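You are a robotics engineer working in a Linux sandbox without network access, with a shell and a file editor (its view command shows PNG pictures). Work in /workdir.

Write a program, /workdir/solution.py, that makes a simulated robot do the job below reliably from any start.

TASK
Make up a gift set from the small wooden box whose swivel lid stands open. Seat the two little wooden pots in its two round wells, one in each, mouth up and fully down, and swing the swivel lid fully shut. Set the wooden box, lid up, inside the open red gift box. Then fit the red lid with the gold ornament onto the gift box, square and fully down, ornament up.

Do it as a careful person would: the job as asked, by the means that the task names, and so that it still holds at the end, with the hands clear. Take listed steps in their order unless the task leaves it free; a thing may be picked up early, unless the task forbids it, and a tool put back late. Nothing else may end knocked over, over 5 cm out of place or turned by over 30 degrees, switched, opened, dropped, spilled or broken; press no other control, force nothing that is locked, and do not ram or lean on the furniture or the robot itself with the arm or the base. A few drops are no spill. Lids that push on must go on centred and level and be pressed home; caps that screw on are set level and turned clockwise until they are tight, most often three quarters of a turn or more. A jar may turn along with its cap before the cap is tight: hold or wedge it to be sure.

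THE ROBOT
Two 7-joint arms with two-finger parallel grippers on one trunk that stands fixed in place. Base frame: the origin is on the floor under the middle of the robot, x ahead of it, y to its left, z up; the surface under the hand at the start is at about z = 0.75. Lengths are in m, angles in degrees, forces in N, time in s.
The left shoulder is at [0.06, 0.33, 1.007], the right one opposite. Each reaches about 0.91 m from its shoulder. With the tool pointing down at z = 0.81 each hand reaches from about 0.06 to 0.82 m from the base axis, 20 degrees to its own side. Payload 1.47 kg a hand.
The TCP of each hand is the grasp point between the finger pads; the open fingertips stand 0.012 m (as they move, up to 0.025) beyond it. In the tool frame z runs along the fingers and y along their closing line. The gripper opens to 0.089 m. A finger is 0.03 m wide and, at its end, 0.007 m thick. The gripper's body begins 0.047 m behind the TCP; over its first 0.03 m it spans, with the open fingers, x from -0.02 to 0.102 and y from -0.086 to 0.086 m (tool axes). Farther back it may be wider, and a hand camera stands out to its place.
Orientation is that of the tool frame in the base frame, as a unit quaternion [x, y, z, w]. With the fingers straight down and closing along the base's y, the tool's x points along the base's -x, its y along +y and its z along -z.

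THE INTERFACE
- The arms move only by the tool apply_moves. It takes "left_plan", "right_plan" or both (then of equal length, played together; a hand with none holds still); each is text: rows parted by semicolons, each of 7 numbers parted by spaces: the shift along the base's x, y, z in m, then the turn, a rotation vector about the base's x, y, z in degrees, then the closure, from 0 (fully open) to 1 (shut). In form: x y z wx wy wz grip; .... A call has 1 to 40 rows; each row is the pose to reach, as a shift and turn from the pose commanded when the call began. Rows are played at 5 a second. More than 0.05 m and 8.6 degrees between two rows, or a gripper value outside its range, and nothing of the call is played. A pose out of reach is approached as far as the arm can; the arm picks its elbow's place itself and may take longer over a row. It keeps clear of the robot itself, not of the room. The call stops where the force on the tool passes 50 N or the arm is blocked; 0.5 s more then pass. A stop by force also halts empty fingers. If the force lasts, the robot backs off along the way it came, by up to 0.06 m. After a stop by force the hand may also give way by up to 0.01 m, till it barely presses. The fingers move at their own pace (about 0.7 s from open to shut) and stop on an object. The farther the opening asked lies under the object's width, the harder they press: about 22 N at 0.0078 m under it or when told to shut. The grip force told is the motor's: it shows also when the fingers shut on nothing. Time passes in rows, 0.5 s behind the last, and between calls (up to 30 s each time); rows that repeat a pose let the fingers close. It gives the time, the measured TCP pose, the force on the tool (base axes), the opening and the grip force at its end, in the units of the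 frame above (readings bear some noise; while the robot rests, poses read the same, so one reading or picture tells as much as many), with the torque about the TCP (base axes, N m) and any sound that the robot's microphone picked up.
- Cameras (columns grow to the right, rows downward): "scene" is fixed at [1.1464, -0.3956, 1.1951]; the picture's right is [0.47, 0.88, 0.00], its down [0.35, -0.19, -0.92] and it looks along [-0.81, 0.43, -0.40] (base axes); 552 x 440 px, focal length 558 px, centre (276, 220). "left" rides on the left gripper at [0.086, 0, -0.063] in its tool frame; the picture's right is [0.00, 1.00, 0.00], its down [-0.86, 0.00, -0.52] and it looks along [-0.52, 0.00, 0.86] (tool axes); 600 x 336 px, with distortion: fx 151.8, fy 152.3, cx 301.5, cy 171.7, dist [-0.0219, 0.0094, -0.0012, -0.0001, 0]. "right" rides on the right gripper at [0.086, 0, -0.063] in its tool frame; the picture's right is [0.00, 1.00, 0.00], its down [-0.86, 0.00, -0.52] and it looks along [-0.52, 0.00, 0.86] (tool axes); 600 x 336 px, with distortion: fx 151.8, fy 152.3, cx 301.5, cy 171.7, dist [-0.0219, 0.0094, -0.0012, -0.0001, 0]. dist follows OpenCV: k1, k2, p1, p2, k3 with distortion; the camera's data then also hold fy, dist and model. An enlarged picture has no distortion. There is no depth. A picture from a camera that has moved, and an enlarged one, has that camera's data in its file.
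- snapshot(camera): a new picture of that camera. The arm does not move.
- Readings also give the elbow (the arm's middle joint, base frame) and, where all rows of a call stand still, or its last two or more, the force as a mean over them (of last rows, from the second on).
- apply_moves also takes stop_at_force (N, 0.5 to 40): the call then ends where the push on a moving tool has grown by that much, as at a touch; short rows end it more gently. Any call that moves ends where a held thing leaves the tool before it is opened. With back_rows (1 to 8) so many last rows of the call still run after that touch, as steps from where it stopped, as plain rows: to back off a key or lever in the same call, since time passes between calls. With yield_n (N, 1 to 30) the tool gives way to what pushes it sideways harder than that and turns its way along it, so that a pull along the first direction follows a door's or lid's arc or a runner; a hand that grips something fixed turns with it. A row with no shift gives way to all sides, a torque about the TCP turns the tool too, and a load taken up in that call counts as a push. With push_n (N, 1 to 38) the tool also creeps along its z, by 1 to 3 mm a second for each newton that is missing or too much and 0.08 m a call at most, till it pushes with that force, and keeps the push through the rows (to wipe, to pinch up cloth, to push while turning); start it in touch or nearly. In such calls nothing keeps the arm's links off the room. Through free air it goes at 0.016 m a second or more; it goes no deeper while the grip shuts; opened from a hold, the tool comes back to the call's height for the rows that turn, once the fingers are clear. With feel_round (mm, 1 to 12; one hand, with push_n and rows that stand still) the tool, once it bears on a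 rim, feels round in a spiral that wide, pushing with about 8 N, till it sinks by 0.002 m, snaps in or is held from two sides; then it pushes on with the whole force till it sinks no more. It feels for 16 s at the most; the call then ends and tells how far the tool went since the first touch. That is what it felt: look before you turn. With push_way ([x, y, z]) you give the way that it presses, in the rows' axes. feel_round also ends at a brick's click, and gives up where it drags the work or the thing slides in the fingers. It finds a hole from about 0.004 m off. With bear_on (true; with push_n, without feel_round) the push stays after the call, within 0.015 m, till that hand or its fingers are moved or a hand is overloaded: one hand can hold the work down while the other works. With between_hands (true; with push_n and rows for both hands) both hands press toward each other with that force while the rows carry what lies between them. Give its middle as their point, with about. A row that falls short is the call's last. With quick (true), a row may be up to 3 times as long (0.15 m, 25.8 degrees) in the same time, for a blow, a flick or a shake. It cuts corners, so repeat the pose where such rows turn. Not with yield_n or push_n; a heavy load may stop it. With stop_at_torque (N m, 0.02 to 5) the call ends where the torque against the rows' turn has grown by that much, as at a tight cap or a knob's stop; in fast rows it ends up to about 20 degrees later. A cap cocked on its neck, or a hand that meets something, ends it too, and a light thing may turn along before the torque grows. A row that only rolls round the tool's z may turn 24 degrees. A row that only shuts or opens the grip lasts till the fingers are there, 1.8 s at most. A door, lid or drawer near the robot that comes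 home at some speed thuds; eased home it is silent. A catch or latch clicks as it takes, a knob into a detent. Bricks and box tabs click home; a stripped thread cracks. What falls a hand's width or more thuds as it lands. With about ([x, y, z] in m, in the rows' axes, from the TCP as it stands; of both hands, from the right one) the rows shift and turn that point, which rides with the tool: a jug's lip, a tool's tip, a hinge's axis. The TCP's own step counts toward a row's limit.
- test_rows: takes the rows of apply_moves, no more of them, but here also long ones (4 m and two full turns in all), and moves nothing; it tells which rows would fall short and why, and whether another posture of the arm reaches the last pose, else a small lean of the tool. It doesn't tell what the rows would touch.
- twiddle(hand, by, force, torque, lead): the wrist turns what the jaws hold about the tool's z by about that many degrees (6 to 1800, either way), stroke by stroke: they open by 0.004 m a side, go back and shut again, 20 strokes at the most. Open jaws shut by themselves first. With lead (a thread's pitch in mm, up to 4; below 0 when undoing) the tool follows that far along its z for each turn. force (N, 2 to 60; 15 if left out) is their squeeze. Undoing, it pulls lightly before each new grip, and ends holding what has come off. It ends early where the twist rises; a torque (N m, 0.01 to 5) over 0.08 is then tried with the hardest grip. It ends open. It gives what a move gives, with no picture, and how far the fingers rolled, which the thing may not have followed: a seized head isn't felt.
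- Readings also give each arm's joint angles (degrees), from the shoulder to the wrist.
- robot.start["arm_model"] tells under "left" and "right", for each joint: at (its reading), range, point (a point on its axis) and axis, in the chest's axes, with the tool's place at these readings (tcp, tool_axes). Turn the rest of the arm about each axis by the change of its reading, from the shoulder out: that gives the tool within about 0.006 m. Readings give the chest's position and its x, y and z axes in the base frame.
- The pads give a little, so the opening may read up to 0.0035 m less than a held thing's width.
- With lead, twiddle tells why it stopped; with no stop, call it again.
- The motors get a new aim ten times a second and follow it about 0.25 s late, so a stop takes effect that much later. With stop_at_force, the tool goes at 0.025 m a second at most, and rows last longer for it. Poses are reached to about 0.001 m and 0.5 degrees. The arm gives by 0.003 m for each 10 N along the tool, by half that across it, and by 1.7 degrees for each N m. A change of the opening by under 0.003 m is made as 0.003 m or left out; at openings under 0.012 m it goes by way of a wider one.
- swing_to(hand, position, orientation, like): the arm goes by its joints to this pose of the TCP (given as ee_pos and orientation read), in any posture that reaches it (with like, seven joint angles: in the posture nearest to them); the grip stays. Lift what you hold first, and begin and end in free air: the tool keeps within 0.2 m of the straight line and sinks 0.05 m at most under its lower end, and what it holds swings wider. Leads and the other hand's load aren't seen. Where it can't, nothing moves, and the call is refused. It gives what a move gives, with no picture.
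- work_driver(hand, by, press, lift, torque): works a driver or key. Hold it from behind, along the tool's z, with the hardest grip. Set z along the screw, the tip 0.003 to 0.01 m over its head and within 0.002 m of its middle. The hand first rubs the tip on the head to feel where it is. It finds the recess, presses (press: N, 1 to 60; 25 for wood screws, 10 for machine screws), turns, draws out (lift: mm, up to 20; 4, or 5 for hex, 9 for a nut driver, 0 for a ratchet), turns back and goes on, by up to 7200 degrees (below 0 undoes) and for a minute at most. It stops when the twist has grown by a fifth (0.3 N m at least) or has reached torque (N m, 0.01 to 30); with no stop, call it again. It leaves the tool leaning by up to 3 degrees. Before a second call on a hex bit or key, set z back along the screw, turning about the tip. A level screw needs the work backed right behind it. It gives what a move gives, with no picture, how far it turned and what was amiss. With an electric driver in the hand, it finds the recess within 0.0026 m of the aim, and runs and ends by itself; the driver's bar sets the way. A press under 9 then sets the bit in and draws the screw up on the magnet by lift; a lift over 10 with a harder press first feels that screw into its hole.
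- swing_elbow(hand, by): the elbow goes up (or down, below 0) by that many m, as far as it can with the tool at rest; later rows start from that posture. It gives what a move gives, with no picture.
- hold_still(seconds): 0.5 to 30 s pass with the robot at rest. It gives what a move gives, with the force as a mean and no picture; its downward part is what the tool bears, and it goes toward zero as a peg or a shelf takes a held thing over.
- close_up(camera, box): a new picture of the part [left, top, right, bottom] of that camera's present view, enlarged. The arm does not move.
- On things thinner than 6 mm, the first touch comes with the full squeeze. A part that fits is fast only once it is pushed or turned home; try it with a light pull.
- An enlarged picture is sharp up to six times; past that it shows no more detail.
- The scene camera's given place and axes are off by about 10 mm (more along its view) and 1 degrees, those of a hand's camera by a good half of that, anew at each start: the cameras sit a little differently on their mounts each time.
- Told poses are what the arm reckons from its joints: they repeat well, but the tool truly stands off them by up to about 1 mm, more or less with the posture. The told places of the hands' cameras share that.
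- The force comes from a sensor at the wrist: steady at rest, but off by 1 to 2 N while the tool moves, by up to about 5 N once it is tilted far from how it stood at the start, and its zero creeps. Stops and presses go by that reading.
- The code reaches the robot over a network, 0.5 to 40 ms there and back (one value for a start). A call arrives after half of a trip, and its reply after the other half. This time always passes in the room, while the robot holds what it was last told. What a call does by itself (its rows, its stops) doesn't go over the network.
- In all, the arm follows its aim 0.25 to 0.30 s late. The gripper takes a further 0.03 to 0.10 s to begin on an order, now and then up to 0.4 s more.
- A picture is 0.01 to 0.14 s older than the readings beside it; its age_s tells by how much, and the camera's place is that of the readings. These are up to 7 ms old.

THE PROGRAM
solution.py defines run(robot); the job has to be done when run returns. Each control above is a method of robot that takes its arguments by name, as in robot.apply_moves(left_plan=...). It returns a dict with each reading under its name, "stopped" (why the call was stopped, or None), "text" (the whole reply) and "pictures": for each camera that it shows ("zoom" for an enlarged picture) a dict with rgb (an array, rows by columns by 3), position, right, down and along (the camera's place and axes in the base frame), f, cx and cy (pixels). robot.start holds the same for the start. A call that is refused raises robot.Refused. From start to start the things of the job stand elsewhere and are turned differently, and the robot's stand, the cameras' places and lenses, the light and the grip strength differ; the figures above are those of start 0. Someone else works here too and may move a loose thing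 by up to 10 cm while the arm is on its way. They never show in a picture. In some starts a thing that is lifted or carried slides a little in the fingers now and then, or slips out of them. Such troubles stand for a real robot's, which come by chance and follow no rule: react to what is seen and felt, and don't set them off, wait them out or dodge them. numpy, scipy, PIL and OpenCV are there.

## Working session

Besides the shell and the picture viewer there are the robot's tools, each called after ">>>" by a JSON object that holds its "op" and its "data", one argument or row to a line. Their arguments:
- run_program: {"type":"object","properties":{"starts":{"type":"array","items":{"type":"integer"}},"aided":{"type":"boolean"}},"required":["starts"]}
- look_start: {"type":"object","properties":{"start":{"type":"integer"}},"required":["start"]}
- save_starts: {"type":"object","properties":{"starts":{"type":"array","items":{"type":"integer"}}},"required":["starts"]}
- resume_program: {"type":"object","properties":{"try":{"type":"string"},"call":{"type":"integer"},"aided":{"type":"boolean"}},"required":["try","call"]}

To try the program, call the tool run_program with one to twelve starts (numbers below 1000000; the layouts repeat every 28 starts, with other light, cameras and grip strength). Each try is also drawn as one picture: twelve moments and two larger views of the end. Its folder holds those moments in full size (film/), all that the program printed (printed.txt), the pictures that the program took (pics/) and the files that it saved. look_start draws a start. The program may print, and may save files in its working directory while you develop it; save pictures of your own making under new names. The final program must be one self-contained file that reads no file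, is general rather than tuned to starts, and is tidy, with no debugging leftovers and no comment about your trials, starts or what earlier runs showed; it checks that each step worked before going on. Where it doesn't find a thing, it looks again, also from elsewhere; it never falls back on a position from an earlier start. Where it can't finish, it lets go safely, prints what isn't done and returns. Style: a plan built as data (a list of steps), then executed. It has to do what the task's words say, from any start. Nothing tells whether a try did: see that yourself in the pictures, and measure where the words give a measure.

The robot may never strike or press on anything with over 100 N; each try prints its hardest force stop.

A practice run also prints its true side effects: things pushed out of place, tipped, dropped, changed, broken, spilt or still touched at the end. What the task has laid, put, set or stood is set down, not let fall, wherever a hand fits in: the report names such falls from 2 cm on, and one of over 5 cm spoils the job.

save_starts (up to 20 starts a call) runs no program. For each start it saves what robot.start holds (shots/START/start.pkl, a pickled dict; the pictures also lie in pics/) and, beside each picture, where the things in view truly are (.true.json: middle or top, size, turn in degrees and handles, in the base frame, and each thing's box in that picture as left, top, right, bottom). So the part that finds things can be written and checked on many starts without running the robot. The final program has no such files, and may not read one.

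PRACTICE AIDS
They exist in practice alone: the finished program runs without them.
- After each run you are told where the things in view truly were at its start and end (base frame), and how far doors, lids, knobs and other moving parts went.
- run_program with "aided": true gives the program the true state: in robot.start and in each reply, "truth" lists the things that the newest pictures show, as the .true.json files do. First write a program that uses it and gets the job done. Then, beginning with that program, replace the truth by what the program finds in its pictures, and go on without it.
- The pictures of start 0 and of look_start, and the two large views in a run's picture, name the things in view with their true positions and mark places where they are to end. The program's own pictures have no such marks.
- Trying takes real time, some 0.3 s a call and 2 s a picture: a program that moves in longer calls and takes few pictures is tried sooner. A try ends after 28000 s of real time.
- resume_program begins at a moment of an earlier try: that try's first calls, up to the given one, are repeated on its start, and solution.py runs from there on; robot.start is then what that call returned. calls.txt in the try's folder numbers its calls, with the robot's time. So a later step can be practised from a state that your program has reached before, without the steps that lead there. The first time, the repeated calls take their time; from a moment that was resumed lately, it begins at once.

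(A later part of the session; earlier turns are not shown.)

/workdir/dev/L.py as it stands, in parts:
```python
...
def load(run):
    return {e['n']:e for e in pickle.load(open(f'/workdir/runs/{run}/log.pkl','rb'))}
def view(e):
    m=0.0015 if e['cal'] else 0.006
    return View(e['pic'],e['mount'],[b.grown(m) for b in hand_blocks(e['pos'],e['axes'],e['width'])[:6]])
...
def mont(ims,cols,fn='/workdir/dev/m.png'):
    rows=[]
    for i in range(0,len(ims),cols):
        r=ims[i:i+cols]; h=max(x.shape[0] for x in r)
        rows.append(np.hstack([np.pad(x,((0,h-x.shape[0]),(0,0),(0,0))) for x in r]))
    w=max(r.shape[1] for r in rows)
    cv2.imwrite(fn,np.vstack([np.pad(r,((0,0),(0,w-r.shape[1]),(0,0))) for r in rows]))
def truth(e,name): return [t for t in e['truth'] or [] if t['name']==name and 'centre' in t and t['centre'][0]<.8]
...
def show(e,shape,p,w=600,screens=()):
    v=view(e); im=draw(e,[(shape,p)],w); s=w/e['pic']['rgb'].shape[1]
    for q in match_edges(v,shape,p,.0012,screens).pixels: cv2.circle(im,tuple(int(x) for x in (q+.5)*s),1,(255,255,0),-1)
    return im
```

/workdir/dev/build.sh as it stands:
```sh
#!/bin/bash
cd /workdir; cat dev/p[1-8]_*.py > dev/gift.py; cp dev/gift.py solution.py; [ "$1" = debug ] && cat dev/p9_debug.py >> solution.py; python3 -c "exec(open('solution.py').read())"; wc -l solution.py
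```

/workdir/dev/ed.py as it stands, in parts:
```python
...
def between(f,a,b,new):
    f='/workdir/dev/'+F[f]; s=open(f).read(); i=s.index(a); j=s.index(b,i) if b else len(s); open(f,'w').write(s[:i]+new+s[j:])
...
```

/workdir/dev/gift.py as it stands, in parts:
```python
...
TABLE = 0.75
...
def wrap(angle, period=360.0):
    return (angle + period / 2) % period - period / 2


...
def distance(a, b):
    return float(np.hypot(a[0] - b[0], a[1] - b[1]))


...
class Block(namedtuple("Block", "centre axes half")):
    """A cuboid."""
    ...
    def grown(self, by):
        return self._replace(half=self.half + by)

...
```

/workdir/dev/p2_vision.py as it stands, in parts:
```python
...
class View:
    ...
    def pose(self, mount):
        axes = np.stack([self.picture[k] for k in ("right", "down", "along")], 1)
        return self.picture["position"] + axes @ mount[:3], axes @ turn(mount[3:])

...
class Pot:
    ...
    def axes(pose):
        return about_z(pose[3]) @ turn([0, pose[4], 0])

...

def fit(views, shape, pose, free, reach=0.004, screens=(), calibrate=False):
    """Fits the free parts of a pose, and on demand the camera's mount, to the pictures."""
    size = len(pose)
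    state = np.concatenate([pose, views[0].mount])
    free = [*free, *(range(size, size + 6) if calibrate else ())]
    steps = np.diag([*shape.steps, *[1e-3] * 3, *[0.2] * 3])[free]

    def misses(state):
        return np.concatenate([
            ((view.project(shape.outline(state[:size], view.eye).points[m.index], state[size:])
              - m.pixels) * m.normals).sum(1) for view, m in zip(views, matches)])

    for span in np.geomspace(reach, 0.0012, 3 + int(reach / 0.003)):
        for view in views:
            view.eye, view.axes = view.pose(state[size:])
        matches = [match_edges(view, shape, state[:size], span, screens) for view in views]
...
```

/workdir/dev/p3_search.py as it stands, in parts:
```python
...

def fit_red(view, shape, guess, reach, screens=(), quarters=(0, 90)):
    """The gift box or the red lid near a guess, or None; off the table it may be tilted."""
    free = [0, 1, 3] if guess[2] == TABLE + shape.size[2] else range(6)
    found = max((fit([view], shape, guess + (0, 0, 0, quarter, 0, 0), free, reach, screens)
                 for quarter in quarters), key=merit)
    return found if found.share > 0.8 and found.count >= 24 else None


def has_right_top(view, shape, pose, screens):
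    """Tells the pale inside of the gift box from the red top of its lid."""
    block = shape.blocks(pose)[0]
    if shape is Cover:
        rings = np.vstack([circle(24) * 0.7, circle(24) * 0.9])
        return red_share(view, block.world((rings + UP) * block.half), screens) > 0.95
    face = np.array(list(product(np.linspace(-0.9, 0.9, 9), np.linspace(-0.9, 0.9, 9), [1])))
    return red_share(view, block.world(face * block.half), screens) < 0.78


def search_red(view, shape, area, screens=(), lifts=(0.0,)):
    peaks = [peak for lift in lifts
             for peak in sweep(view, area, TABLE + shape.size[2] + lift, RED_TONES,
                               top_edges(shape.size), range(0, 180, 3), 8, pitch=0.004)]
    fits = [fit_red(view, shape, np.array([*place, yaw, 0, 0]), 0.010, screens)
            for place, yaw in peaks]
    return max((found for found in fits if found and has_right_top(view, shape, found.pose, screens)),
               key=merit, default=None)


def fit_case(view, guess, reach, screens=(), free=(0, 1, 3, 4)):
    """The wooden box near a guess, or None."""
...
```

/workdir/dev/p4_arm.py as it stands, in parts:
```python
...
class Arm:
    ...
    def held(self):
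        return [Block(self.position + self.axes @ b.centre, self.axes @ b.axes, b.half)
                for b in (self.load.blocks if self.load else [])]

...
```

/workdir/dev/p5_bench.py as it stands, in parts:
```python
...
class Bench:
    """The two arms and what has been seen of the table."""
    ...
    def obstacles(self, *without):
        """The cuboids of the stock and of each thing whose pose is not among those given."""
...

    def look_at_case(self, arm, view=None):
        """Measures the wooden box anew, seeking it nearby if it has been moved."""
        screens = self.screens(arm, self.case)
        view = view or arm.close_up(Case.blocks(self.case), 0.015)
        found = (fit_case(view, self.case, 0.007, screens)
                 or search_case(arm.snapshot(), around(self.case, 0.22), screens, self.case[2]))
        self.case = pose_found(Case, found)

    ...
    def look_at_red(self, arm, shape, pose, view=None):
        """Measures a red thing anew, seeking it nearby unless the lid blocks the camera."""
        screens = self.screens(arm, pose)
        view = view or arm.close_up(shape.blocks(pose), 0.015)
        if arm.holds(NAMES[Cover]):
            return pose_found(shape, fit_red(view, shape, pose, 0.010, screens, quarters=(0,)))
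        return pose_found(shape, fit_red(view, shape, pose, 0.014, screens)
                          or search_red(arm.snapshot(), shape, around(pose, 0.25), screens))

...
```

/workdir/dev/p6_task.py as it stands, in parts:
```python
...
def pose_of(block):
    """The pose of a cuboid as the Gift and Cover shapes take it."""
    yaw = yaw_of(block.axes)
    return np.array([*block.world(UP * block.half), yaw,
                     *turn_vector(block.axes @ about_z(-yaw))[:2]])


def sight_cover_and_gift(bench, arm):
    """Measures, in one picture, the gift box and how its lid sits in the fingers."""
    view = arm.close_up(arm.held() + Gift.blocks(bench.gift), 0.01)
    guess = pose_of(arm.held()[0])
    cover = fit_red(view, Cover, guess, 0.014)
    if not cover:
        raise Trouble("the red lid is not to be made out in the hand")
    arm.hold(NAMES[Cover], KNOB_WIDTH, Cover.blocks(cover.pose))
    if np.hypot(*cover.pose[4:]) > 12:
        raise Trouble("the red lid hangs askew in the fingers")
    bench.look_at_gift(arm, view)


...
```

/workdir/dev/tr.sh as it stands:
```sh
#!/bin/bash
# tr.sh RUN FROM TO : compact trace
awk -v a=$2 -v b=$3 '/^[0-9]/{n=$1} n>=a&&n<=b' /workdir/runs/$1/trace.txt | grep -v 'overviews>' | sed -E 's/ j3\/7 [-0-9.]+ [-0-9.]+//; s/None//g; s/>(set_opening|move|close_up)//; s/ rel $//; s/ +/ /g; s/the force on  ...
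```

```bash
cd /workdir; dev/tr.sh 024_start14 110 150; echo; dev/tr.sh 024_start16 120 175
```

```text
111 164.9 fit_cover>approach>travel [0.5093, 0.3106, 0.8738] yaw 164.6 w 0.038
112 close_up fit_cover>approach>look_at_cover>look_at_red
 fit Cover [0.5087 0.3123 0.7883] [164.6 0. 0. ] 1.00 97.0 d [-0.2 -0.4 0. ] 
 fit Cover [0.5137 0.3151 0.7883] [254.6 0. 0. ] 0.61 59.0 d [4.7 2.4 0. ] 
113 168.5 fit_cover>descend>feel [0.5082, 0.3131, 0.8153] yaw 164.5 w 0.038
114 169.8 fit_cover>pick_up>pinch [0.508, 0.3132, 0.8153] yaw 164.5 w 0.0236
115 171.2 fit_cover>pick_up [0.5083, 0.3128, 0.8627] yaw 164.5 w 0.0236
116 173.9 fit_cover>approach>travel [0.6189, 0.0157, 0.8621] yaw 89.8 w 0.0236
117 close_up fit_cover>approach>sight_cover_and_gift
 T wooden pot (0.644, -0.111, 0.765) 61.0 0 rel [126.6 -26.3 96.9]
 T wooden pot (0.625, -0.07, 0.765) -6.0 0 rel [85.7 -7.2 97. ]
 T swivel lid (0.634, -0.092, 0.784) 0.0 rel [107.7 -16.1 78. ]
 T filled wooden box (0.634, -0.092, 0.767) 112.0 0 rel [107.7 -16.2 95. ]
 T red gift box lid (0.62, 0.012, 0.821) -89.0 5 rel [ 3.7 -1.5 41.1]
 T red gift box (0.636, -0.096, 0.77) 113.0 0 rel [111.7 -18.2 92. ]
 fit Cover [0.6186 0.0129 0.832 ] [90.7 -2.9 -4.6] 1.00 103.0 d [ 0.7 -1.9 -3.1] 
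 fit Cover [0.618 0.0084 0.8283] [180.7 -2.9 -5.2] 0.89 85.0 d [ 0.1 -6.4 -6.8] 
 fit Gift [ 0.6183 -0.0197 0.79 ] [90. 0. 0.] 0.00 0 d [0. 0. 0.] 
118 174.8 empty_hands>put_aside>travel>rise [0.6186, 0.0154, 0.8722] yaw 89.8 w 0.0236
119 177.5 empty_hands>put_aside>travel [0.5318, 0.3135, 0.8764] yaw 90.2 w 0.0236
120 178.3 empty_hands>put_aside>stand_load [0.5319, 0.3138, 0.8777] yaw 90.1 w 0.0236
121 181.4 empty_hands>put_aside>stand_load>feel [0.5316, 0.3138, 0.8264] yaw 90.1 w 0.0236
122 182.4 empty_hands>put_aside>stand_load>feel [0.5318, 0.3138, 0.826] yaw 90.1 w 0.0236 stopped in row 2 (left hand): FORCE
123 183.4 empty_hands>put_aside>stand_load>feel>check_load [0.3299, -0.5198, 1.02] yaw -94.9 w 0.0888
124 184.3 empty_hands>put_aside>stand_load>release [0.5317, 0.3138, 0.826] yaw 90.1 w 0.0252
125 185.4 empty_hands>put_aside>stand_load>release [0.5317, 0.3138, 0.826] yaw 90.1 w 0.0332
126 186.2 empty_hands>put_aside>stand_load>rise [0.5315, 0.3132, 0.8449] yaw 90.1 w 0.0332
 T red gift box lid (0.533, 0.312, 0.777) -89.0 0 
133 198.4 fit_cover>approach>travel [0.5316, 0.3134, 0.8732] yaw 90.6 w 0.038
134 close_up fit_cover>approach>look_at_cover>look_at_red
 fit Cover [0.5323 0.3126 0.7883] [90.8 0. 0. ] 1.00 98.0 d [0. 0. 0.] 
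 fit Cover [0.5363 0.3086 0.7883] [180.8 0. 0. ] 0.61 59.0 d [ 4. -3.9 0. ] 
135 201.9 fit_cover>descend>feel [0.5316, 0.313, 0.8151] yaw 90.6 w 0.038
136 203.2 fit_cover>pick_up>pinch [0.5316, 0.3131, 0.8151] yaw 91.1 w 0.0236
137 204.6 fit_cover>pick_up [0.5317, 0.3131, 0.8626] yaw 91.1 w 0.0236
138 206.3 empty_hands>hand_over>put_aside>travel [0.5316, 0.1735, 0.8621] yaw 91.3 w 0.0236
139 207.0 empty_hands>hand_over>put_aside>stand_load [0.5314, 0.1733, 0.8624] yaw 91.1 w 0.0236
140 209.6 empty_hands>hand_over>put_aside>stand_load>feel [0.5318, 0.1731, 0.8234] yaw 91.2 w 0.0236
141 211.7 empty_hands>hand_over>put_aside>stand_load>feel [0.5318, 0.1731, 0.8153] yaw 91.2 w 0.0236 stopped in row 8 (left hand): FORCE
142 212.7 empty_hands>hand_over>put_aside>stand_load>feel>check_load [0.3298, -0.5197, 1.0203] yaw -94.9 w 0.0888
143 213.6 empty_hands>hand_over>put_aside>stand_load>release [0.5318, 0.173, 0.8152] yaw 91.2 w 0.0252
144 214.8 empty_hands>hand_over>put_aside>stand_load>release [0.5318, 0.173, 0.8153] yaw 91.2 w 0.0332
145 215.7 empty_hands>hand_over>put_aside>stand_load>rise [0.5317, 0.1729, 0.8446] yaw 91.2 w 0.0332
 T red gift box lid (0.532, 0.172, 0.777) -89.0 0 

122 194.5 fit_cover>approach>travel [0.5766, 0.2357, 0.8728] yaw 77.7 w 0.038
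123 close_up fit_cover>approach>look_at_cover>look_at_red
 fit Cover [0.577 0.2357 0.7883] [77.7 0. 0. ] 1.00 103.0 d [ 0.9 -0.7 0. ] 
 fit Cover [0.5725 0.2326 0.7883] [167.7 0. 0. ] 0.61 59.0 d [-3.6 -3.8 0. ] 
124 198.1 fit_cover>descend>feel [0.5771, 0.2352, 0.8155] yaw 77.7 w 0.038
125 199.5 fit_cover>pick_up>pinch [0.5771, 0.2352, 0.8154] yaw 77.7 w 0.0236
126 200.8 fit_cover>pick_up [0.5776, 0.2352, 0.8631] yaw 77.7 w 0.0236
127 202.8 fit_cover>approach>travel [0.6117, 0.0455, 0.8621] yaw 88.2 w 0.0141 stopped in row 7 (left hand): the held thing left the tool; the commanded pose is now the 
128 203.8 fit_cover>approach>travel>check_load [0.3309, -0.5196, 1.0201] yaw -95.2 w 0.0889
 T red gift box lid (0.602, 0.104, 0.803) 86.0 14 
135 219.2 fit_cover>approach>travel [0.5957, 0.1133, 0.9007] yaw 86.2 w 0.0384
136 close_up fit_cover>approach>look_at_cover>look_at_red
 T red gift box lid (0.553, 0.189, 0.777) 93.0 0 
 fit Cover [0.5994 0.107 0.8082] [ 83. -14.9 -1.6] 0.17 19.0 d [ 1.7 2.2 -6.9] 
 fit Cover [0.6047 0.1125 0.7976] [173.9 -12.4 1.3] 0.13 14.0 d [ 6.9 7.7 -17.5] 
137 snapshot fit_cover>approach>look_at_cover>look_at_red>snapshot
138 221.7 fit_cover>approach>travel [0.5522, 0.1865, 0.8998] yaw 93.0 w 0.0384
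139 close_up fit_cover>approach>look_at_cover>look_at_red
 fit Cover [0.5517 0.1871 0.7883] [93. 0. 0.] 1.00 106.0 d [-0.2 -0.2 0. ] 
 fit Cover [0.5559 0.1833 0.7883] [182.9 0. 0. ] 0.55 59.0 d [ 4. -4. 0.] 
140 226.7 fit_cover>descend>feel [0.5519, 0.1861, 0.8147] yaw 93.0 w 0.0384
141 227.8 fit_cover>pick_up>pinch [0.5518, 0.1862, 0.8144] yaw 93.0 w 0.0236
142 229.2 fit_cover>pick_up [0.5519, 0.186, 0.8618] yaw 93.1 w 0.0236
143 232.0 fit_cover>approach>travel [0.617, 0.0123, 0.8621] yaw 90.2 w 0.0236
144 close_up fit_cover>approach>sight_cover_and_gift
 T red gift box lid (0.617, 0.015, 0.825) 90.0 0 rel [-2.7 -0. 37.1]
 fit Cover [0.62 0.0132 0.8364] [90.3 -0.2 2.9] 0.99 97.0 d [3.2 0.1 0.4] 
 fit Cover [0.6235 0.0094 0.8322] [180.4 -0.2 5.4] 0.86 82.0 d [ 6.7 -3.8 -3.8] 
 fit Gift [ 0.619 -0.0209 0.79 ] [89.8 0. 0. ] 1.00 36.0 d [1.9 0.7 0. ] 
145 233.1 fit_cover>lower_cover [0.6144, -0.0212, 0.862] yaw 89.8 w 0.0236
146 235.9 fit_cover>lower_cover>feel [0.6149, -0.0215, 0.8503] yaw 89.8 w 0.0236
147 236.9 fit_cover>lower_cover>feel [0.6151, -0.0216, 0.85] yaw 89.8 w 0.0236 stopped in row 2 (left hand): FORCE
148 237.9 fit_cover>lower_cover>feel>check_load [0.3309, -0.5197, 1.0202] yaw -95.2 w 0.0889
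149 238.9 fit_cover>approach>travel>rise [0.6145, -0.0218, 0.8656] yaw 89.8 w 0.0236
150 239.8 fit_cover>approach>travel [0.6144, 0.0121, 0.866] yaw 89.7 w 0.0236
151 close_up fit_cover>approach>sight_cover_and_gift
 T red gift box lid (0.615, 0.015, 0.829) 90.0 0 rel [-2.9 -0.6 37. ]
 fit Cover [0.6177 0.0129 0.8401] [89.8 0.1 3.1] 0.98 97.0 d [ 0.4 -0.1 -0.2] 
 fit Cover [0.6208 0.0091 0.8358] [1.798e+02 1.000e-01 5.300e+00] 0.86 83.0 d [ 3.5 -4. -4.4] 
 fit Gift [ 0.6191 -0.0209 0.79 ] [89.8 0. 0. ] 1.00 36.0 d [ 0.1 -0. 0. ] 
152 241.0 fit_cover>lower_cover [0.6091, -0.0162, 0.8663] yaw 89.8 w 0.0236
153 243.4 fit_cover>lower_cover>feel [0.6093, -0.0165, 0.8549] yaw 89.8 w 0.0236
154 245.3 fit_cover>lower_cover>feel [0.6145, -0.0219, 0.8545] yaw 89.9 w 0.0236
155 246.5 fit_cover>lower_cover>feel [0.614, -0.0216, 0.8548] yaw 89.8 w 0.0236
156 248.3 fit_cover>lower_cover>feel [0.6165, -0.0231, 0.8504] yaw 89.7 w 0.0236
157 250.6 fit_cover>lower_cover>feel [0.6167, -0.0234, 0.8257] yaw 89.7 w 0.0236
158 252.3 fit_cover>lower_cover>feel [0.6172, -0.0237, 0.8234] yaw 89.7 w 0.0236 stopped in row 6 (left hand): FORCE
159 253.3 fit_cover>lower_cover>feel>check_load [0.3309, -0.5197, 1.0202] yaw -95.2 w 0.0889
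160 254.7 fit_cover>approach>travel>rise [0.6161, -0.0241, 0.8652] yaw 89.7 w 0.0236
161 255.6 fit_cover>approach>travel [0.614, 0.0116, 0.8657] yaw 89.7 w 0.0236
162 close_up fit_cover>approach>sight_cover_and_gift
 T wooden pot (0.599, -0.022, 0.765) -135.0 0 rel [ 34.3 15.1 100.5]
 T wooden pot (0.645, -0.02, 0.765) 103.0 0 rel [ 32. -30.9 100.6]
 T swivel lid (0.622, -0.022, 0.784) 0.0 rel [34. -8. 81.5]
 T filled wooden box (0.622, -0.022, 0.767) 0.0 0 rel [34.1 -7.9 98.5]
 T red gift box lid (0.614, 0.014, 0.828) 90.0 0 rel [-2.2 0.1 37.7]
 T red gift box (0.62, -0.022, 0.77) 90.0 0 rel [34.1 -5.9 95.5]
 fit Cover [0.6168 0.0126 0.8397] [89.8 -0. 2.7] 0.96 96.0 d [-0.6 0.1 -0.1] 
 fit Cover [0.6201 0.0088 0.8355] [179.8 -0. 5.1] 0.86 83.0 d [ 2.7 -3.8 -4.3] 
 fit Gift [ 0.6186 -0.0226 0.79 ] [89.7 0. 0. ] 1.00 36.0 d [-0.5 -1.7 0. ] 
163 256.8 fit_cover>lower_cover [0.6094, -0.0182, 0.8661] yaw 89.8 w 0.0236
164 260.0 fit_cover>lower_cover>feel [0.6089, -0.0182, 0.8554] yaw 89.8 w 0.0236
165 262.1 fit_cover>lower_cover>feel [0.6149, -0.0249, 0.8546] yaw 89.8 w 0.0236
166 263.2 fit_cover>lower_cover>feel [0.6139, -0.0235, 0.8553] yaw 89.8 w 0.0236
167 264.7 fit_cover>lower_cover>feel [0.6148, -0.0252, 0.8534] yaw 89.6 w 0.0236 stopped in row 5 (left hand): FORCE
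168 265.8 fit_cover>lower_cover>feel>check_load [0.3309, -0.5196, 1.0202] yaw -95.2 w 0.0889
169 266.7 fit_cover>approach>travel>rise [0.6145, -0.0249, 0.8655] yaw 89.6 w 0.0236
170 267.9 fit_cover>approach>travel [0.614, 0.0095, 0.8661] yaw 89.5 w 0.0236
171 close_up fit_cover>approach>sight_cover_and_gift
 T wooden pot (0.6, -0.023, 0.765) -134.0 0 rel [ 32.8 12.7 101.2]
 T wooden pot (0.645, -0.021, 0.765) 103.0 0 rel [ 30.4 -32.3 100.7]
 T swivel lid (0.622, -0.023, 0.784) 0.0 rel [32.5 -9.1 82. ]
 T filled wooden box (0.622, -0.023, 0.767) 0.0 0 rel [32.6 -9.3 99. ]
 T red gift box lid (0.613, 0.012, 0.827) 90.0 3 rel [-2.4 0.6 39.1]
 T red gift box (0.62, -0.023, 0.77) 90.0 0 rel [32.6 -7.2 96. ]
 fit Cover [0.6132 0.0105 0.8383] [89.6 0.4 3.1] 0.99 99.0 d [-3.3 0.1 -1.7] 
 fit Cover [0.6049 0.0068 0.8342] [179.3 0.4 -3.2] 0.82 81.0 d [-11.6 -3.6 -5.8] 
 fit Gift [ 0.6188 -0.0241 0.79 ] [89.7 0. 0. ] 1.00 36.0 d [ 0.3 -1.4 0. ] 
172 268.9 fit_cover>lower_cover [0.6127, -0.0185, 0.8678] yaw 89.5 w 0.0236
173 271.3 fit_cover>lower_cover>feel [0.6131, -0.0192, 0.8567] yaw 89.6 w 0.0236
174 273.4 fit_cover>lower_cover>feel [0.6191, -0.0257, 0.8574] yaw 89.6 w 0.0236
175 274.4 fit_cover>lower_cover>feel [0.6176, -0.0239, 0.8576] yaw 89.6 w 0.0236
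```

```bash
cd /workdir/dev; cat > t9.py <<'E'
from L import *
ims=[]
for r,n in(('024_start12',79),('024_start16',93)):
    e=load(r)[n]; print(e['st'],e['pos'],e['gift'],truth(e,'red gift box'))
    b=Bench.__new__(Bench); b.__dict__.update({k:e[k] for k in('gift','cover','case','front','back','pots')}); v=view(e); held=[Block(*x) for x in e['held']]
    S=lambda p:[k.grown(.002) for k in b.obstacles(p)[1:]+held]
    ims.append(show(e,Gift,e['gift'],600,S(b.gift)))
mont(ims,2)
E
python3 t9.py
```

```text
['pack_case', 'approach', 'look_at_gift', 'look_at_red', 'close_up'] [0.5701 0.082  0.8291] [ 0.5693  0.0818  0.79   90.3162  0.      0.    ] [{'name': 'red gift box', 'centre': [0.57, 0.08, 0.77], 'size': [0.165, 0.157, 0.04], 'yaw': 90.0, 'tilt': 0, 'foot_top_z': [0.75, 0.79]}]
['pack_case', 'look_at_gift', 'look_at_red', 'close_up'] [ 0.6194 -0.0205  0.8452] [ 0.619  -0.0201  0.79   89.8585  0.      0.    ] [{'name': 'red gift box', 'centre': [0.62, -0.02, 0.77], 'size': [0.165, 0.157, 0.04], 'yaw': 90.0, 'tilt': 0, 'foot_top_z': [0.75, 0.79]}]
```

View /workdir/dev/m.png

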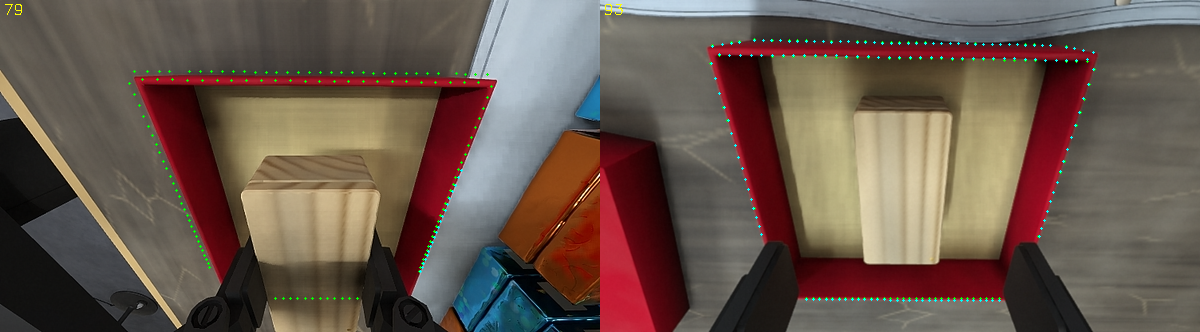

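```bash
cd /workdir; for r in runs/02[2-4]_*; do echo "${r##*/}: $(grep -v '^cpu\|made up' $r/printed.txt | cut -d: -f2 | tr '\n' ';')"; done; grep -B2 "left the tool" runs/0[12]*/trace.txt | cut -c1-150 | grep -v '^--'
```

```text
022_start0:  the red lid slipped out of the fingers; the left hand fell short of its aim; the red lid met something on its way down; the red lid met something on its way down; the red lid is not where it was; the fingers met something on their way down; the gift box is not where it was;
022_start1:  the right hand fell short of its aim;
022_start2:  the right hand fell short of its aim;
022_start3:  the fingers did not close on the pot; the right hand fell short of its aim;
023_start4:  the right hand fell short of its aim;
023_start5: 
023_start6: 
023_start7:  the fingers met something on their way down; the red lid slipped out of the fingers; the fingers met something on their way down;
023_start8: 
023_start9:  the fingers did not close on the pot;
024_start10:  the pot slipped out of the fingers; the pot slipped out of the fingers;
024_start11: 
024_start12:  the gift box is not where it was;
024_start13:  the fingers did not close on the red lid;
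024_start14:  the gift box is not where it was; the left hand cannot get there;
024_start15: 
024_start16:  the gift box is not where it was; the red lid slipped out of the fingers;
024_start17:  the fingers did not close on the pot;
024_start18: 
024_start19: 
024_start20:  the fingers did not close on the pot;
024_start21: 
runs/011_start1/trace.txt-56 102.2 seat_pot>pick_pot>grip>set_opening [0.5287, -0.398, 0.7779] yaw -170.1 w 0.0328 j3/7 -10.5 -22.8
runs/011_start1/trace.txt-57 104.0 seat_pot>pick_pot>rise>move [0.5287, -0.399, 0.8453] yaw -170.1 w 0.0328 j3/7 -11.6 -20.6
runs/011_start1/trace.txt:58 105.3 seat_pot>approach>travel [0.5179, -0.2718, 0.8446] yaw -156.9 w 0.0232 j3/7 -4.1 -16.0 stopped in row 5 (right hand
runs/022_start0/trace.txt-114 180.3 fit_cover>grip>pinch>set_opening [0.652, 0.2331, 0.8151] yaw 134.5 w 0.0236 j3/7 -6.5 -39.5
runs/022_start0/trace.txt-115 181.7 fit_cover>approach>travel>rise>move [0.6522, 0.2329, 0.8623] yaw 134.5 w 0.0236 j3/7 -6.6 -39.0
runs/022_start0/trace.txt:116 183.8 fit_cover>approach>travel [0.6205, 0.0131, 0.8615] yaw 89.8 w 0.0144 j3/7 5.8 -58.3 stopped in row 8 (left hand): 
runs/023_start7/trace.txt-146 237.9 fit_cover>pick_up>pinch>set_opening [0.6148, 0.0311, 0.8295] yaw -0.2 w 0.0224 j3/7 32.6 -137.5
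runs/023_start7/trace.txt-147 239.3 fit_cover>pick_up>move [0.6153, 0.0305, 0.8669] yaw -0.2 w 0.0201 j3/7 33.8 -138.4
runs/023_start7/trace.txt:148 241.0 fit_cover>approach>travel [0.6175, 0.043, 0.8687] yaw 32.0 w 0.0125 j3/7 28.2 -109.7 stopped in row 6 (left hand):
runs/024_start10/trace.txt-29 49.6 seat_pot>pick_pot>pick_up>pinch>set_opening [0.5374, -0.3591, 0.7785] yaw -139.7 w 0.0319 j3/7 -14.7 -50.4
runs/024_start10/trace.txt-30 51.0 seat_pot>pick_pot>pick_up>move [0.5376, -0.3595, 0.826] yaw -139.7 w 0.0319 j3/7 -15.9 -48.2
runs/024_start10/trace.txt:31 52.6 seat_pot>approach>travel [0.608, -0.2712, 0.8258] yaw -130.3 w 0.0232 j3/7 -10.3 -47.8 stopped in row 5 (right hand
runs/024_start10/trace.txt-79 132.7 seat_pot>pick_pot>descend>feel [0.5754, -0.326, 0.7784] yaw -129.8 w 0.0471 j3/7 -9.3 -53.8
runs/024_start10/trace.txt-80 134.1 seat_pot>pick_pot>pick_up>pinch>set_opening [0.5754, -0.326, 0.7784] yaw -129.8 w 0.0323 j3/7 -9.3 -53.8
runs/024_start10/trace.txt:81 135.5 seat_pot>pick_pot>pick_up>move [0.5752, -0.3257, 0.8256] yaw -129.8 w 0.0232 j3/7 -9.9 -52.6 stopped in row 4 (rig
runs/024_start16/trace.txt-125 199.5 fit_cover>pick_up>pinch>set_opening [0.5771, 0.2352, 0.8154] yaw 77.7 w 0.0236 j3/7 8.9 -88.8
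runs/024_start16/trace.txt-126 200.8 fit_cover>pick_up>move [0.5776, 0.2352, 0.8631] yaw 77.7 w 0.0236 j3/7 9.5 -89.3
runs/024_start16/trace.txt:127 202.8 fit_cover>approach>travel [0.6117, 0.0455, 0.8621] yaw 88.2 w 0.0141 j3/7 11.4 -60.2 stopped in row 7 (left hand)
```

```bash
cd /workdir; cat > /tmp/e.py <<'E'
import sys; sys.path.insert(0,'dev'); from ed import *
sub(2,'''def fit(views, shape, pose, free, reach=0.004, screens=(), calibrate=False):
    """Fits the free parts of a pose, and on demand the camera's mount, to the pictures."""
''','''def fit(views, shape, pose, free, reach=0.004, screens=(), pinned=(0, 0, 0), calibrate=False):
    """Fits the free parts of a pose, and on demand the camera's mount, to the pictures.

    The thing is not shifted along the pinned direction.
    """
''')
sub(2,'''*[0.2] * 3])[free]
''','''*[0.2] * 3])[free]
    steps[:, :3] -= np.outer(steps[:, :3] @ pinned, pinned)
''')
between(3,'def fit_red','def has_right_top','''def fit_red(view, shape, guess, reaches, screens=(), quarters=(0, 90), pinned=(0, 0, 0)):
    """The gift box or the red lid near a guess, or None; off the table it may be tilted."""
    free = [0, 1, 3] if guess[2] == TABLE + shape.size[2] else range(6)
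    found = max((fit([view], shape, guess + (0, 0, 0, quarter, 0, 0), free, reach, screens, pinned)
                 for quarter, reach in product(quarters, reaches)), key=merit)
    return found if found.share > 0.8 and found.count >= 24 else None


''')
sub(3,'np.array([*place, yaw, 0, 0]), 0.010, screens)','np.array([*place, yaw, 0, 0]), [0.010], screens)')
sub(5,'pose, 0.010, screens, quarters=(0,)))','pose, (0.004, 0.010), screens, [0]))')
sub(5,'pose, 0.014, screens)','pose, (0.004, 0.014), screens)')
sub(6,'''    guess = pose_of(arm.held()[0])
    cover = fit_red(view, Cover, guess, 0.014)
''','''    # The fingers keep the knob midway between them.
    guess, across = pose_of(arm.held()[0]), arm.axes[:, 1]
    guess[:3] -= across * (across @ (guess[:3] - arm.position))
    cover = fit_red(view, Cover, guess, (0.004, 0.014), pinned=across)
''')
E
python3 /tmp/e.py; dev/build.sh debug; cd dev; cat > t8.py <<'E'
from L import *
import glob,sys
for r in sorted(glob.glob(f'/workdir/runs/{sys.argv[1]}*/log.pkl')):
  r=r.split('/')[3]; E=load(r); o=[]
  for n,e in E.items():
    if e['st'][-1]!='close_up' or e['gift'] is None or not e['cal']: continue
    b=Bench.__new__(Bench); b.__dict__.update({k:e[k] for k in('gift','cover','case','front','back','pots')}); v=view(e); held=[Block(*x) for x in e['held']]
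    S=lambda p:[k.grown(.002) for k in b.obstacles(p)[1:]+held]
    def rep(tag,f,nm):
        t=truth(e,nm); o.append(tag+('-%d'%n if not f else '%d'%(100*f.share)+('' if not t or distance(f.pose,t[0]['centre'])<.004 and abs(wrap(f.pose[3]-t[0]['yaw'],180))<3 else '!')))
        if f and f.pose[4]: o[-1]+='(%.1f,%.1f|%s)'%(*f.pose[4:],t[0]['tilt'] if t else '')
    R=(.004,.014)
    if 'look_at_cover' in e['st']: rep('c',fit_red(v,Cover,b.cover,R,S(b.cover)),'red gift box lid')
    if 'look_at_gift' in e['st']: rep('g',fit_red(v,Gift,b.gift,R,S(b.gift)),'red gift box')
    if 'sight_cover_and_gift' in e['st']:
        g,a=pose_of(held[0]),e['axes'][:,1]; g[:3]-=a*(a@(g[:3]-e['pos']))
        rep('H',fit_red(v,Cover,g,R,pinned=a),'red gift box lid'); rep('G',fit_red(v,Gift,b.gift,(.004,.01),S(b.gift),(0,)),'red gift box')
    if 'look_at_case' in e['st']:
        f=fit_case(v,b.case,.007,S(b.case))
        if not f or f.share<.9: rep('k',f,'filled wooden box')
  print(r[9:],*[x for x in o if x[1:]!='100'])
E
python3 t8.py '02[2-4]'
```

```text
1708 solution.py
0 c100(-14.5,-1.8|14) H94!(-0.0,-22.2|19) c-148 c100(-0.0,-0.7|0) c100(-0.0,-0.6|0) H100(0.3,-0.5|0) H94(-0.1,-5.2|4) G97 H86(-0.4,-1.7|4) H90!(-0.6,-4.7|4) H94(-0.7,-5.3|4) G-196 c100(-0.1,-0.0|0) H98(0.2,-3.5|3) G-218 H98(0.2,-7.5|6) H98(0.1,-7.6|6) c100(0.0,0.1|0)Traceback (most recent call last):
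  File "/workdir/dev/t8.py", line 20, in <module>
    if not f or f.share<.9: rep('k',f,'filled wooden box')
                            ~~~^^^^^^^^^^^^^^^^^^^^^^^^^^^
  File "/workdir/dev/t8.py", line 11, in rep
    if f and f.pose[4]: o[-1]+='(%.1f,%.1f|%s)'%(*f.pose[4:],t[0]['tilt'] if t else '')
                               ~~~~~~~~~~~~~~~~^~~~~~~~~~~~~~~~~~~~~~~~~~~~~~~~~~~~~~~~
TypeError: not enough arguments for format string
```

```bash
cd /workdir/dev; sed -i 's/if f and f.pose\[4\]:/if f and tag!="k" and f.pose[4]:/' t8.py; python3 t8.py '02[2-4]' | tail -n +2; cd ..; dev/tr.sh 023_start7 105 150 | grep -v "fit Cover.* 0\.[0-8]"
```

```text
1 k85 g99 H98(0.1,1.1|0) c100(0.0,0.4|0)
2 c98 H95(-0.7,-0.4|1) c98(0.1,1.5|0)
3 g86 g99 H100(-0.1,0.9|0) c100(-0.0,0.2|0)
4 g88 g93 H96(0.0,-1.1|0) c100(-0.1,0.2|0)
5 k68 k89 g-97 H100(-0.3,-0.3|0) c100(-0.2,-0.1|0)
6 H99(-0.7,2.3|2) c100(0.0,-0.1|0)
7 k85 g88 c88 H98(-0.4,1.1|0) c100(-0.0,0.1|0) c96 c100(0.1,-0.0|0) c91(-0.3,0.7|0) H98(-0.4,1.1|0) c100(-0.0,0.1|0) c100(0.1,-0.0|0) H89(-0.1,1.6|0) H86!(-1.3,-0.2|0) c94(-0.2,0.3|0)
8 H100(-0.2,0.2|0) c100(-0.2,-0.6|0)
9 k84 H100(0.2,1.0|0) c100(0.1,-0.5|0)
10 k77 H99(-0.5,-3.1|2) c100(-0.1,-0.3|0)
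11 H98(-0.4,1.6|0) c100(0.1,0.3|0)
12 g-79 g87 c-136 H100(0.1,1.5|0) H100(0.2,1.6|0) c100(0.2,0.2|0)
13 k88 k82 k88 k80 g-103 H100(-0.4,-0.1|0) c100(0.0,-0.4|0)
14 g-88 H100(-2.9,-4.6|5) G-117 H99(0.2,0.2|0) G87 c100(-0.3,0.4|0)
15 H100(0.0,-0.0|0) c100(0.1,-0.1|0)
16 k75 g96 g-93 c-136 H96(-0.1,0.5|0) H97(0.1,0.4|0) H98(-0.0,0.6|0) H99(0.4,3.6|3) c97(0.0,2.1|0) c99(0.0,-1.3|0)
17 k89 c94 H97(-0.2,0.8|0) c100(0.0,0.1|0)
18 H100(0.4,-0.4|1) G85 c100(0.1,0.3|0)
19 k88 H99(-0.3,-0.3|0) c100(-0.2,0.3|0)
20 k87 g94 H98(0.1,-1.0|2) H97(-0.1,-0.7|1) c100(-0.1,0.3|0)
21 g96 k89 H100(-0.3,-1.3|0) c100(-0.0,0.3|0)
105 close_up calibrate
 fit Gift [0.619 0.0291 0.79 ] [89.6 0. 0. ] 1.00 648 d [-11. -0.6 0. ] [ 0.0036 -0.0037 -0.0123 0.4373 -0.7306 0.3272]
 fit Gift [0.6258 0.0311 0.79 ] [180.1 0. 0. ] 0.48 286 d [-4.2 1.4 0. ] [ 0.0079 -0.0043 -0.0027 0.5778 -1.2967 -0.646 ]
111 172.4 fit_cover>approach>travel [0.5188, 0.29, 0.8734] yaw 179.2 w 0.0376
112 close_up fit_cover>approach>look_at_cover>look_at_red
113 176.0 fit_cover>descend>feel [0.5189, 0.29, 0.8152] yaw 179.1 w 0.0376
114 177.2 fit_cover>pick_up>pinch [0.5189, 0.2899, 0.8154] yaw 179.5 w 0.0236
115 178.5 fit_cover>pick_up [0.5186, 0.2899, 0.8626] yaw 179.5 w 0.0236
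116 181.7 fit_cover>approach>travel [0.6186, 0.0629, 0.8624] yaw 89.8 w 0.0236
117 close_up fit_cover>approach>sight_cover_and_gift
 T red gift box lid (0.618, 0.062, 0.824) 90.0 0 rel [ 0.8 0.5 38.4]
 fit Gift [0.6188 0.029 0.79 ] [89.6 0. 0. ] 1.00 34 d [0. 0.2 0. ] 
118 182.7 fit_cover>lower_cover [0.6209, 0.0303, 0.8632] yaw 89.8 w 0.0236
119 185.2 fit_cover>lower_cover>feel [0.6201, 0.0311, 0.8514] yaw 89.6 w 0.0236
120 187.6 fit_cover>lower_cover>feel [0.6206, 0.0304, 0.8269] yaw 89.4 w 0.0236
121 189.9 fit_cover>lower_cover>feel [0.6201, 0.0301, 0.8214] yaw 89.9 w 0.0236 stopped in row 9 (left hand): FORCE
122 190.9 fit_cover>lower_cover>feel>check_load [0.3301, -0.52, 1.0202] yaw -95.2 w 0.0889
123 193.0 fit_cover>feel [0.62, 0.0301, 0.8213] yaw 89.9 w 0.0236 stopped in row 8 (left hand): FORCE
124 194.0 fit_cover>feel>check_load [0.3301, -0.52, 1.0202] yaw -95.2 w 0.0889
125 194.9 fit_cover>release [0.6201, 0.0303, 0.8201] yaw 89.9 w 0.0251
126 196.1 fit_cover>release [0.6199, 0.0303, 0.8214] yaw 89.9 w 0.0391
127 197.2 fit_cover>rise [0.6207, 0.0305, 0.8711] yaw 89.9 w 0.0391
128 close_up fit_cover>look_at_cover>look_at_red
 T red gift box lid (0.62, 0.029, 0.783) 90.0 0 
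129 snapshot fit_cover>look_at_cover>look_at_red>snapshot
130 201.0 fit_cover>approach>travel [0.6196, 0.024, 0.8729] yaw -0.5 w 0.0391
131 close_up fit_cover>approach>look_at_cover>look_at_red
132 snapshot fit_cover>approach>look_at_cover>look_at_red>snapshot
133 204.5 fit_cover>approach>travel [0.625, 0.0323, 0.8736] yaw 89.5 w 0.0391
134 208.3 fit_cover>descend>feel [0.6263, 0.0323, 0.8184] yaw 89.5 w 0.0391 stopped in row 15 (left hand): FORCE
141 226.6 fit_cover>approach>travel [0.6076, 0.0369, 0.8864] yaw 178.5 w 0.038
142 close_up fit_cover>approach>look_at_cover>look_at_red
143 232.0 fit_cover>approach>travel [0.6149, 0.0318, 0.8862] yaw 6.8 w 0.038
144 232.7 fit_cover>approach>travel [0.615, 0.0314, 0.8867] yaw -0.0 w 0.038
145 236.3 fit_cover>descend>feel [0.615, 0.0314, 0.8295] yaw -0.2 w 0.038
146 237.9 fit_cover>pick_up>pinch [0.6148, 0.0311, 0.8295] yaw -0.2 w 0.0224
147 239.3 fit_cover>pick_up [0.6153, 0.0305, 0.8669] yaw -0.2 w 0.0201
148 241.0 fit_cover>approach>travel [0.6175, 0.043, 0.8687] yaw 32.0 w 0.0125 stopped in row 6 (left hand): the held thing left the tool; the commanded pose is now the 
149 242.1 fit_cover>approach>travel>check_load [0.3301, -0.52, 1.0202] yaw -95.3 w 0.0889
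```

```bash
cd /workdir/dev; cat > t9.py <<'E'
from L import *
ims=[]
for r,n in(('024_start12',79),('024_start16',93),('024_start13',103),('024_start14',88)):
    e=load(r)[n]; print(e['pos'],e['gift'],e['mount'])
    b=Bench.__new__(Bench); b.__dict__.update({k:e[k] for k in('gift','cover','case','front','back','pots')}); v=view(e); held=[Block(*x) for x in e['held']]
    S=lambda p:[k.grown(.002) for k in b.obstacles(p)[1:]+held]
    for R in(.014,.004):
      for free in([0,1,2,3],[0,1,3]):
        f=fit([v],Gift,e['gift'],free,R,S(b.gift)); print('  ',R,f.pose,f.share,f.count)
    ims.append(show(e,Gift,f.pose,600,S(b.gift)))
mont(ims,2)
E
python3 t9.py
```

```text
[0.5701 0.082  0.8291] [ 0.5693  0.0818  0.79   90.3162  0.      0.    ] [ 0.0035  0.0008  0.0052  0.2309  0.5125 -0.2342]
   0.014 [ 0.5714  0.0799  0.7892 90.327   0.      0.    ] 1.0 85.0
   0.014 [ 0.5712  0.08    0.79   89.5877  0.      0.    ] 0.5595238095238095 47.0
   0.004 [ 0.5714  0.0799  0.7892 90.3272  0.      0.    ] 1.0 85.0
   0.004 [ 0.5708  0.0799  0.79   90.2756  0.      0.    ] 0.6785714285714286 57.0
[ 0.6194 -0.0205  0.8452] [ 0.619  -0.0201  0.79   89.8585  0.      0.    ] [-0.0027  0.0028 -0.0167 -0.0615  0.9641 -0.443 ]
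   0.014 [ 0.6172 -0.0198  0.7898 89.6073  0.      0.    ] 0.5980392156862745 61.0
   0.014 [ 0.6174 -0.0199  0.79   89.598   0.      0.    ] 0.5784313725490197 59.0
   0.004 [ 0.6172 -0.0198  0.7898 89.6064  0.      0.    ] 0.5980392156862745 61.0
   0.004 [ 0.6174 -0.0199  0.79   89.5974  0.      0.    ] 0.5784313725490197 59.0
[ 0.5703 -0.0201  0.8454] [ 0.5701 -0.0201  0.79   89.9032  0.      0.    ] [0.0015 0.0001 0.0015 0.0429 0.0104 0.1163]
   0.014 [ 0.5693 -0.0197  0.7901 89.8759  0.      0.    ] 0.6666666666666666 68.0
   0.014 [ 0.5691 -0.0197  0.79   89.8716  0.      0.    ] 0.6078431372549019 62.0
   0.004 [ 0.5693 -0.0197  0.7901 89.8751  0.      0.    ] 0.6764705882352942 69.0
   0.004 [ 0.5691 -0.0197  0.79   89.8701  0.      0.    ] 0.6078431372549019 62.0
[ 0.6206 -0.0199  0.8459] [ 0.6199 -0.0207  0.79   89.9868  0.      0.    ] [ 0.0003 -0.0027  0.0122  0.352   0.2837  0.3305]
   0.014 [ 0.6195 -0.0215  0.7898 90.0002  0.      0.    ] 0.7171717171717171 71.0
   0.014 [ 0.6195 -0.0213  0.79   90.0079  0.      0.    ] 0.7171717171717171 71.0
   0.004 [ 0.6195 -0.0215  0.7898 90.0005  0.      0.    ] 0.7171717171717171 71.0
   0.004 [ 0.6195 -0.0213  0.79   90.0077  0.      0.    ] 0.7171717171717171 71.0
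```

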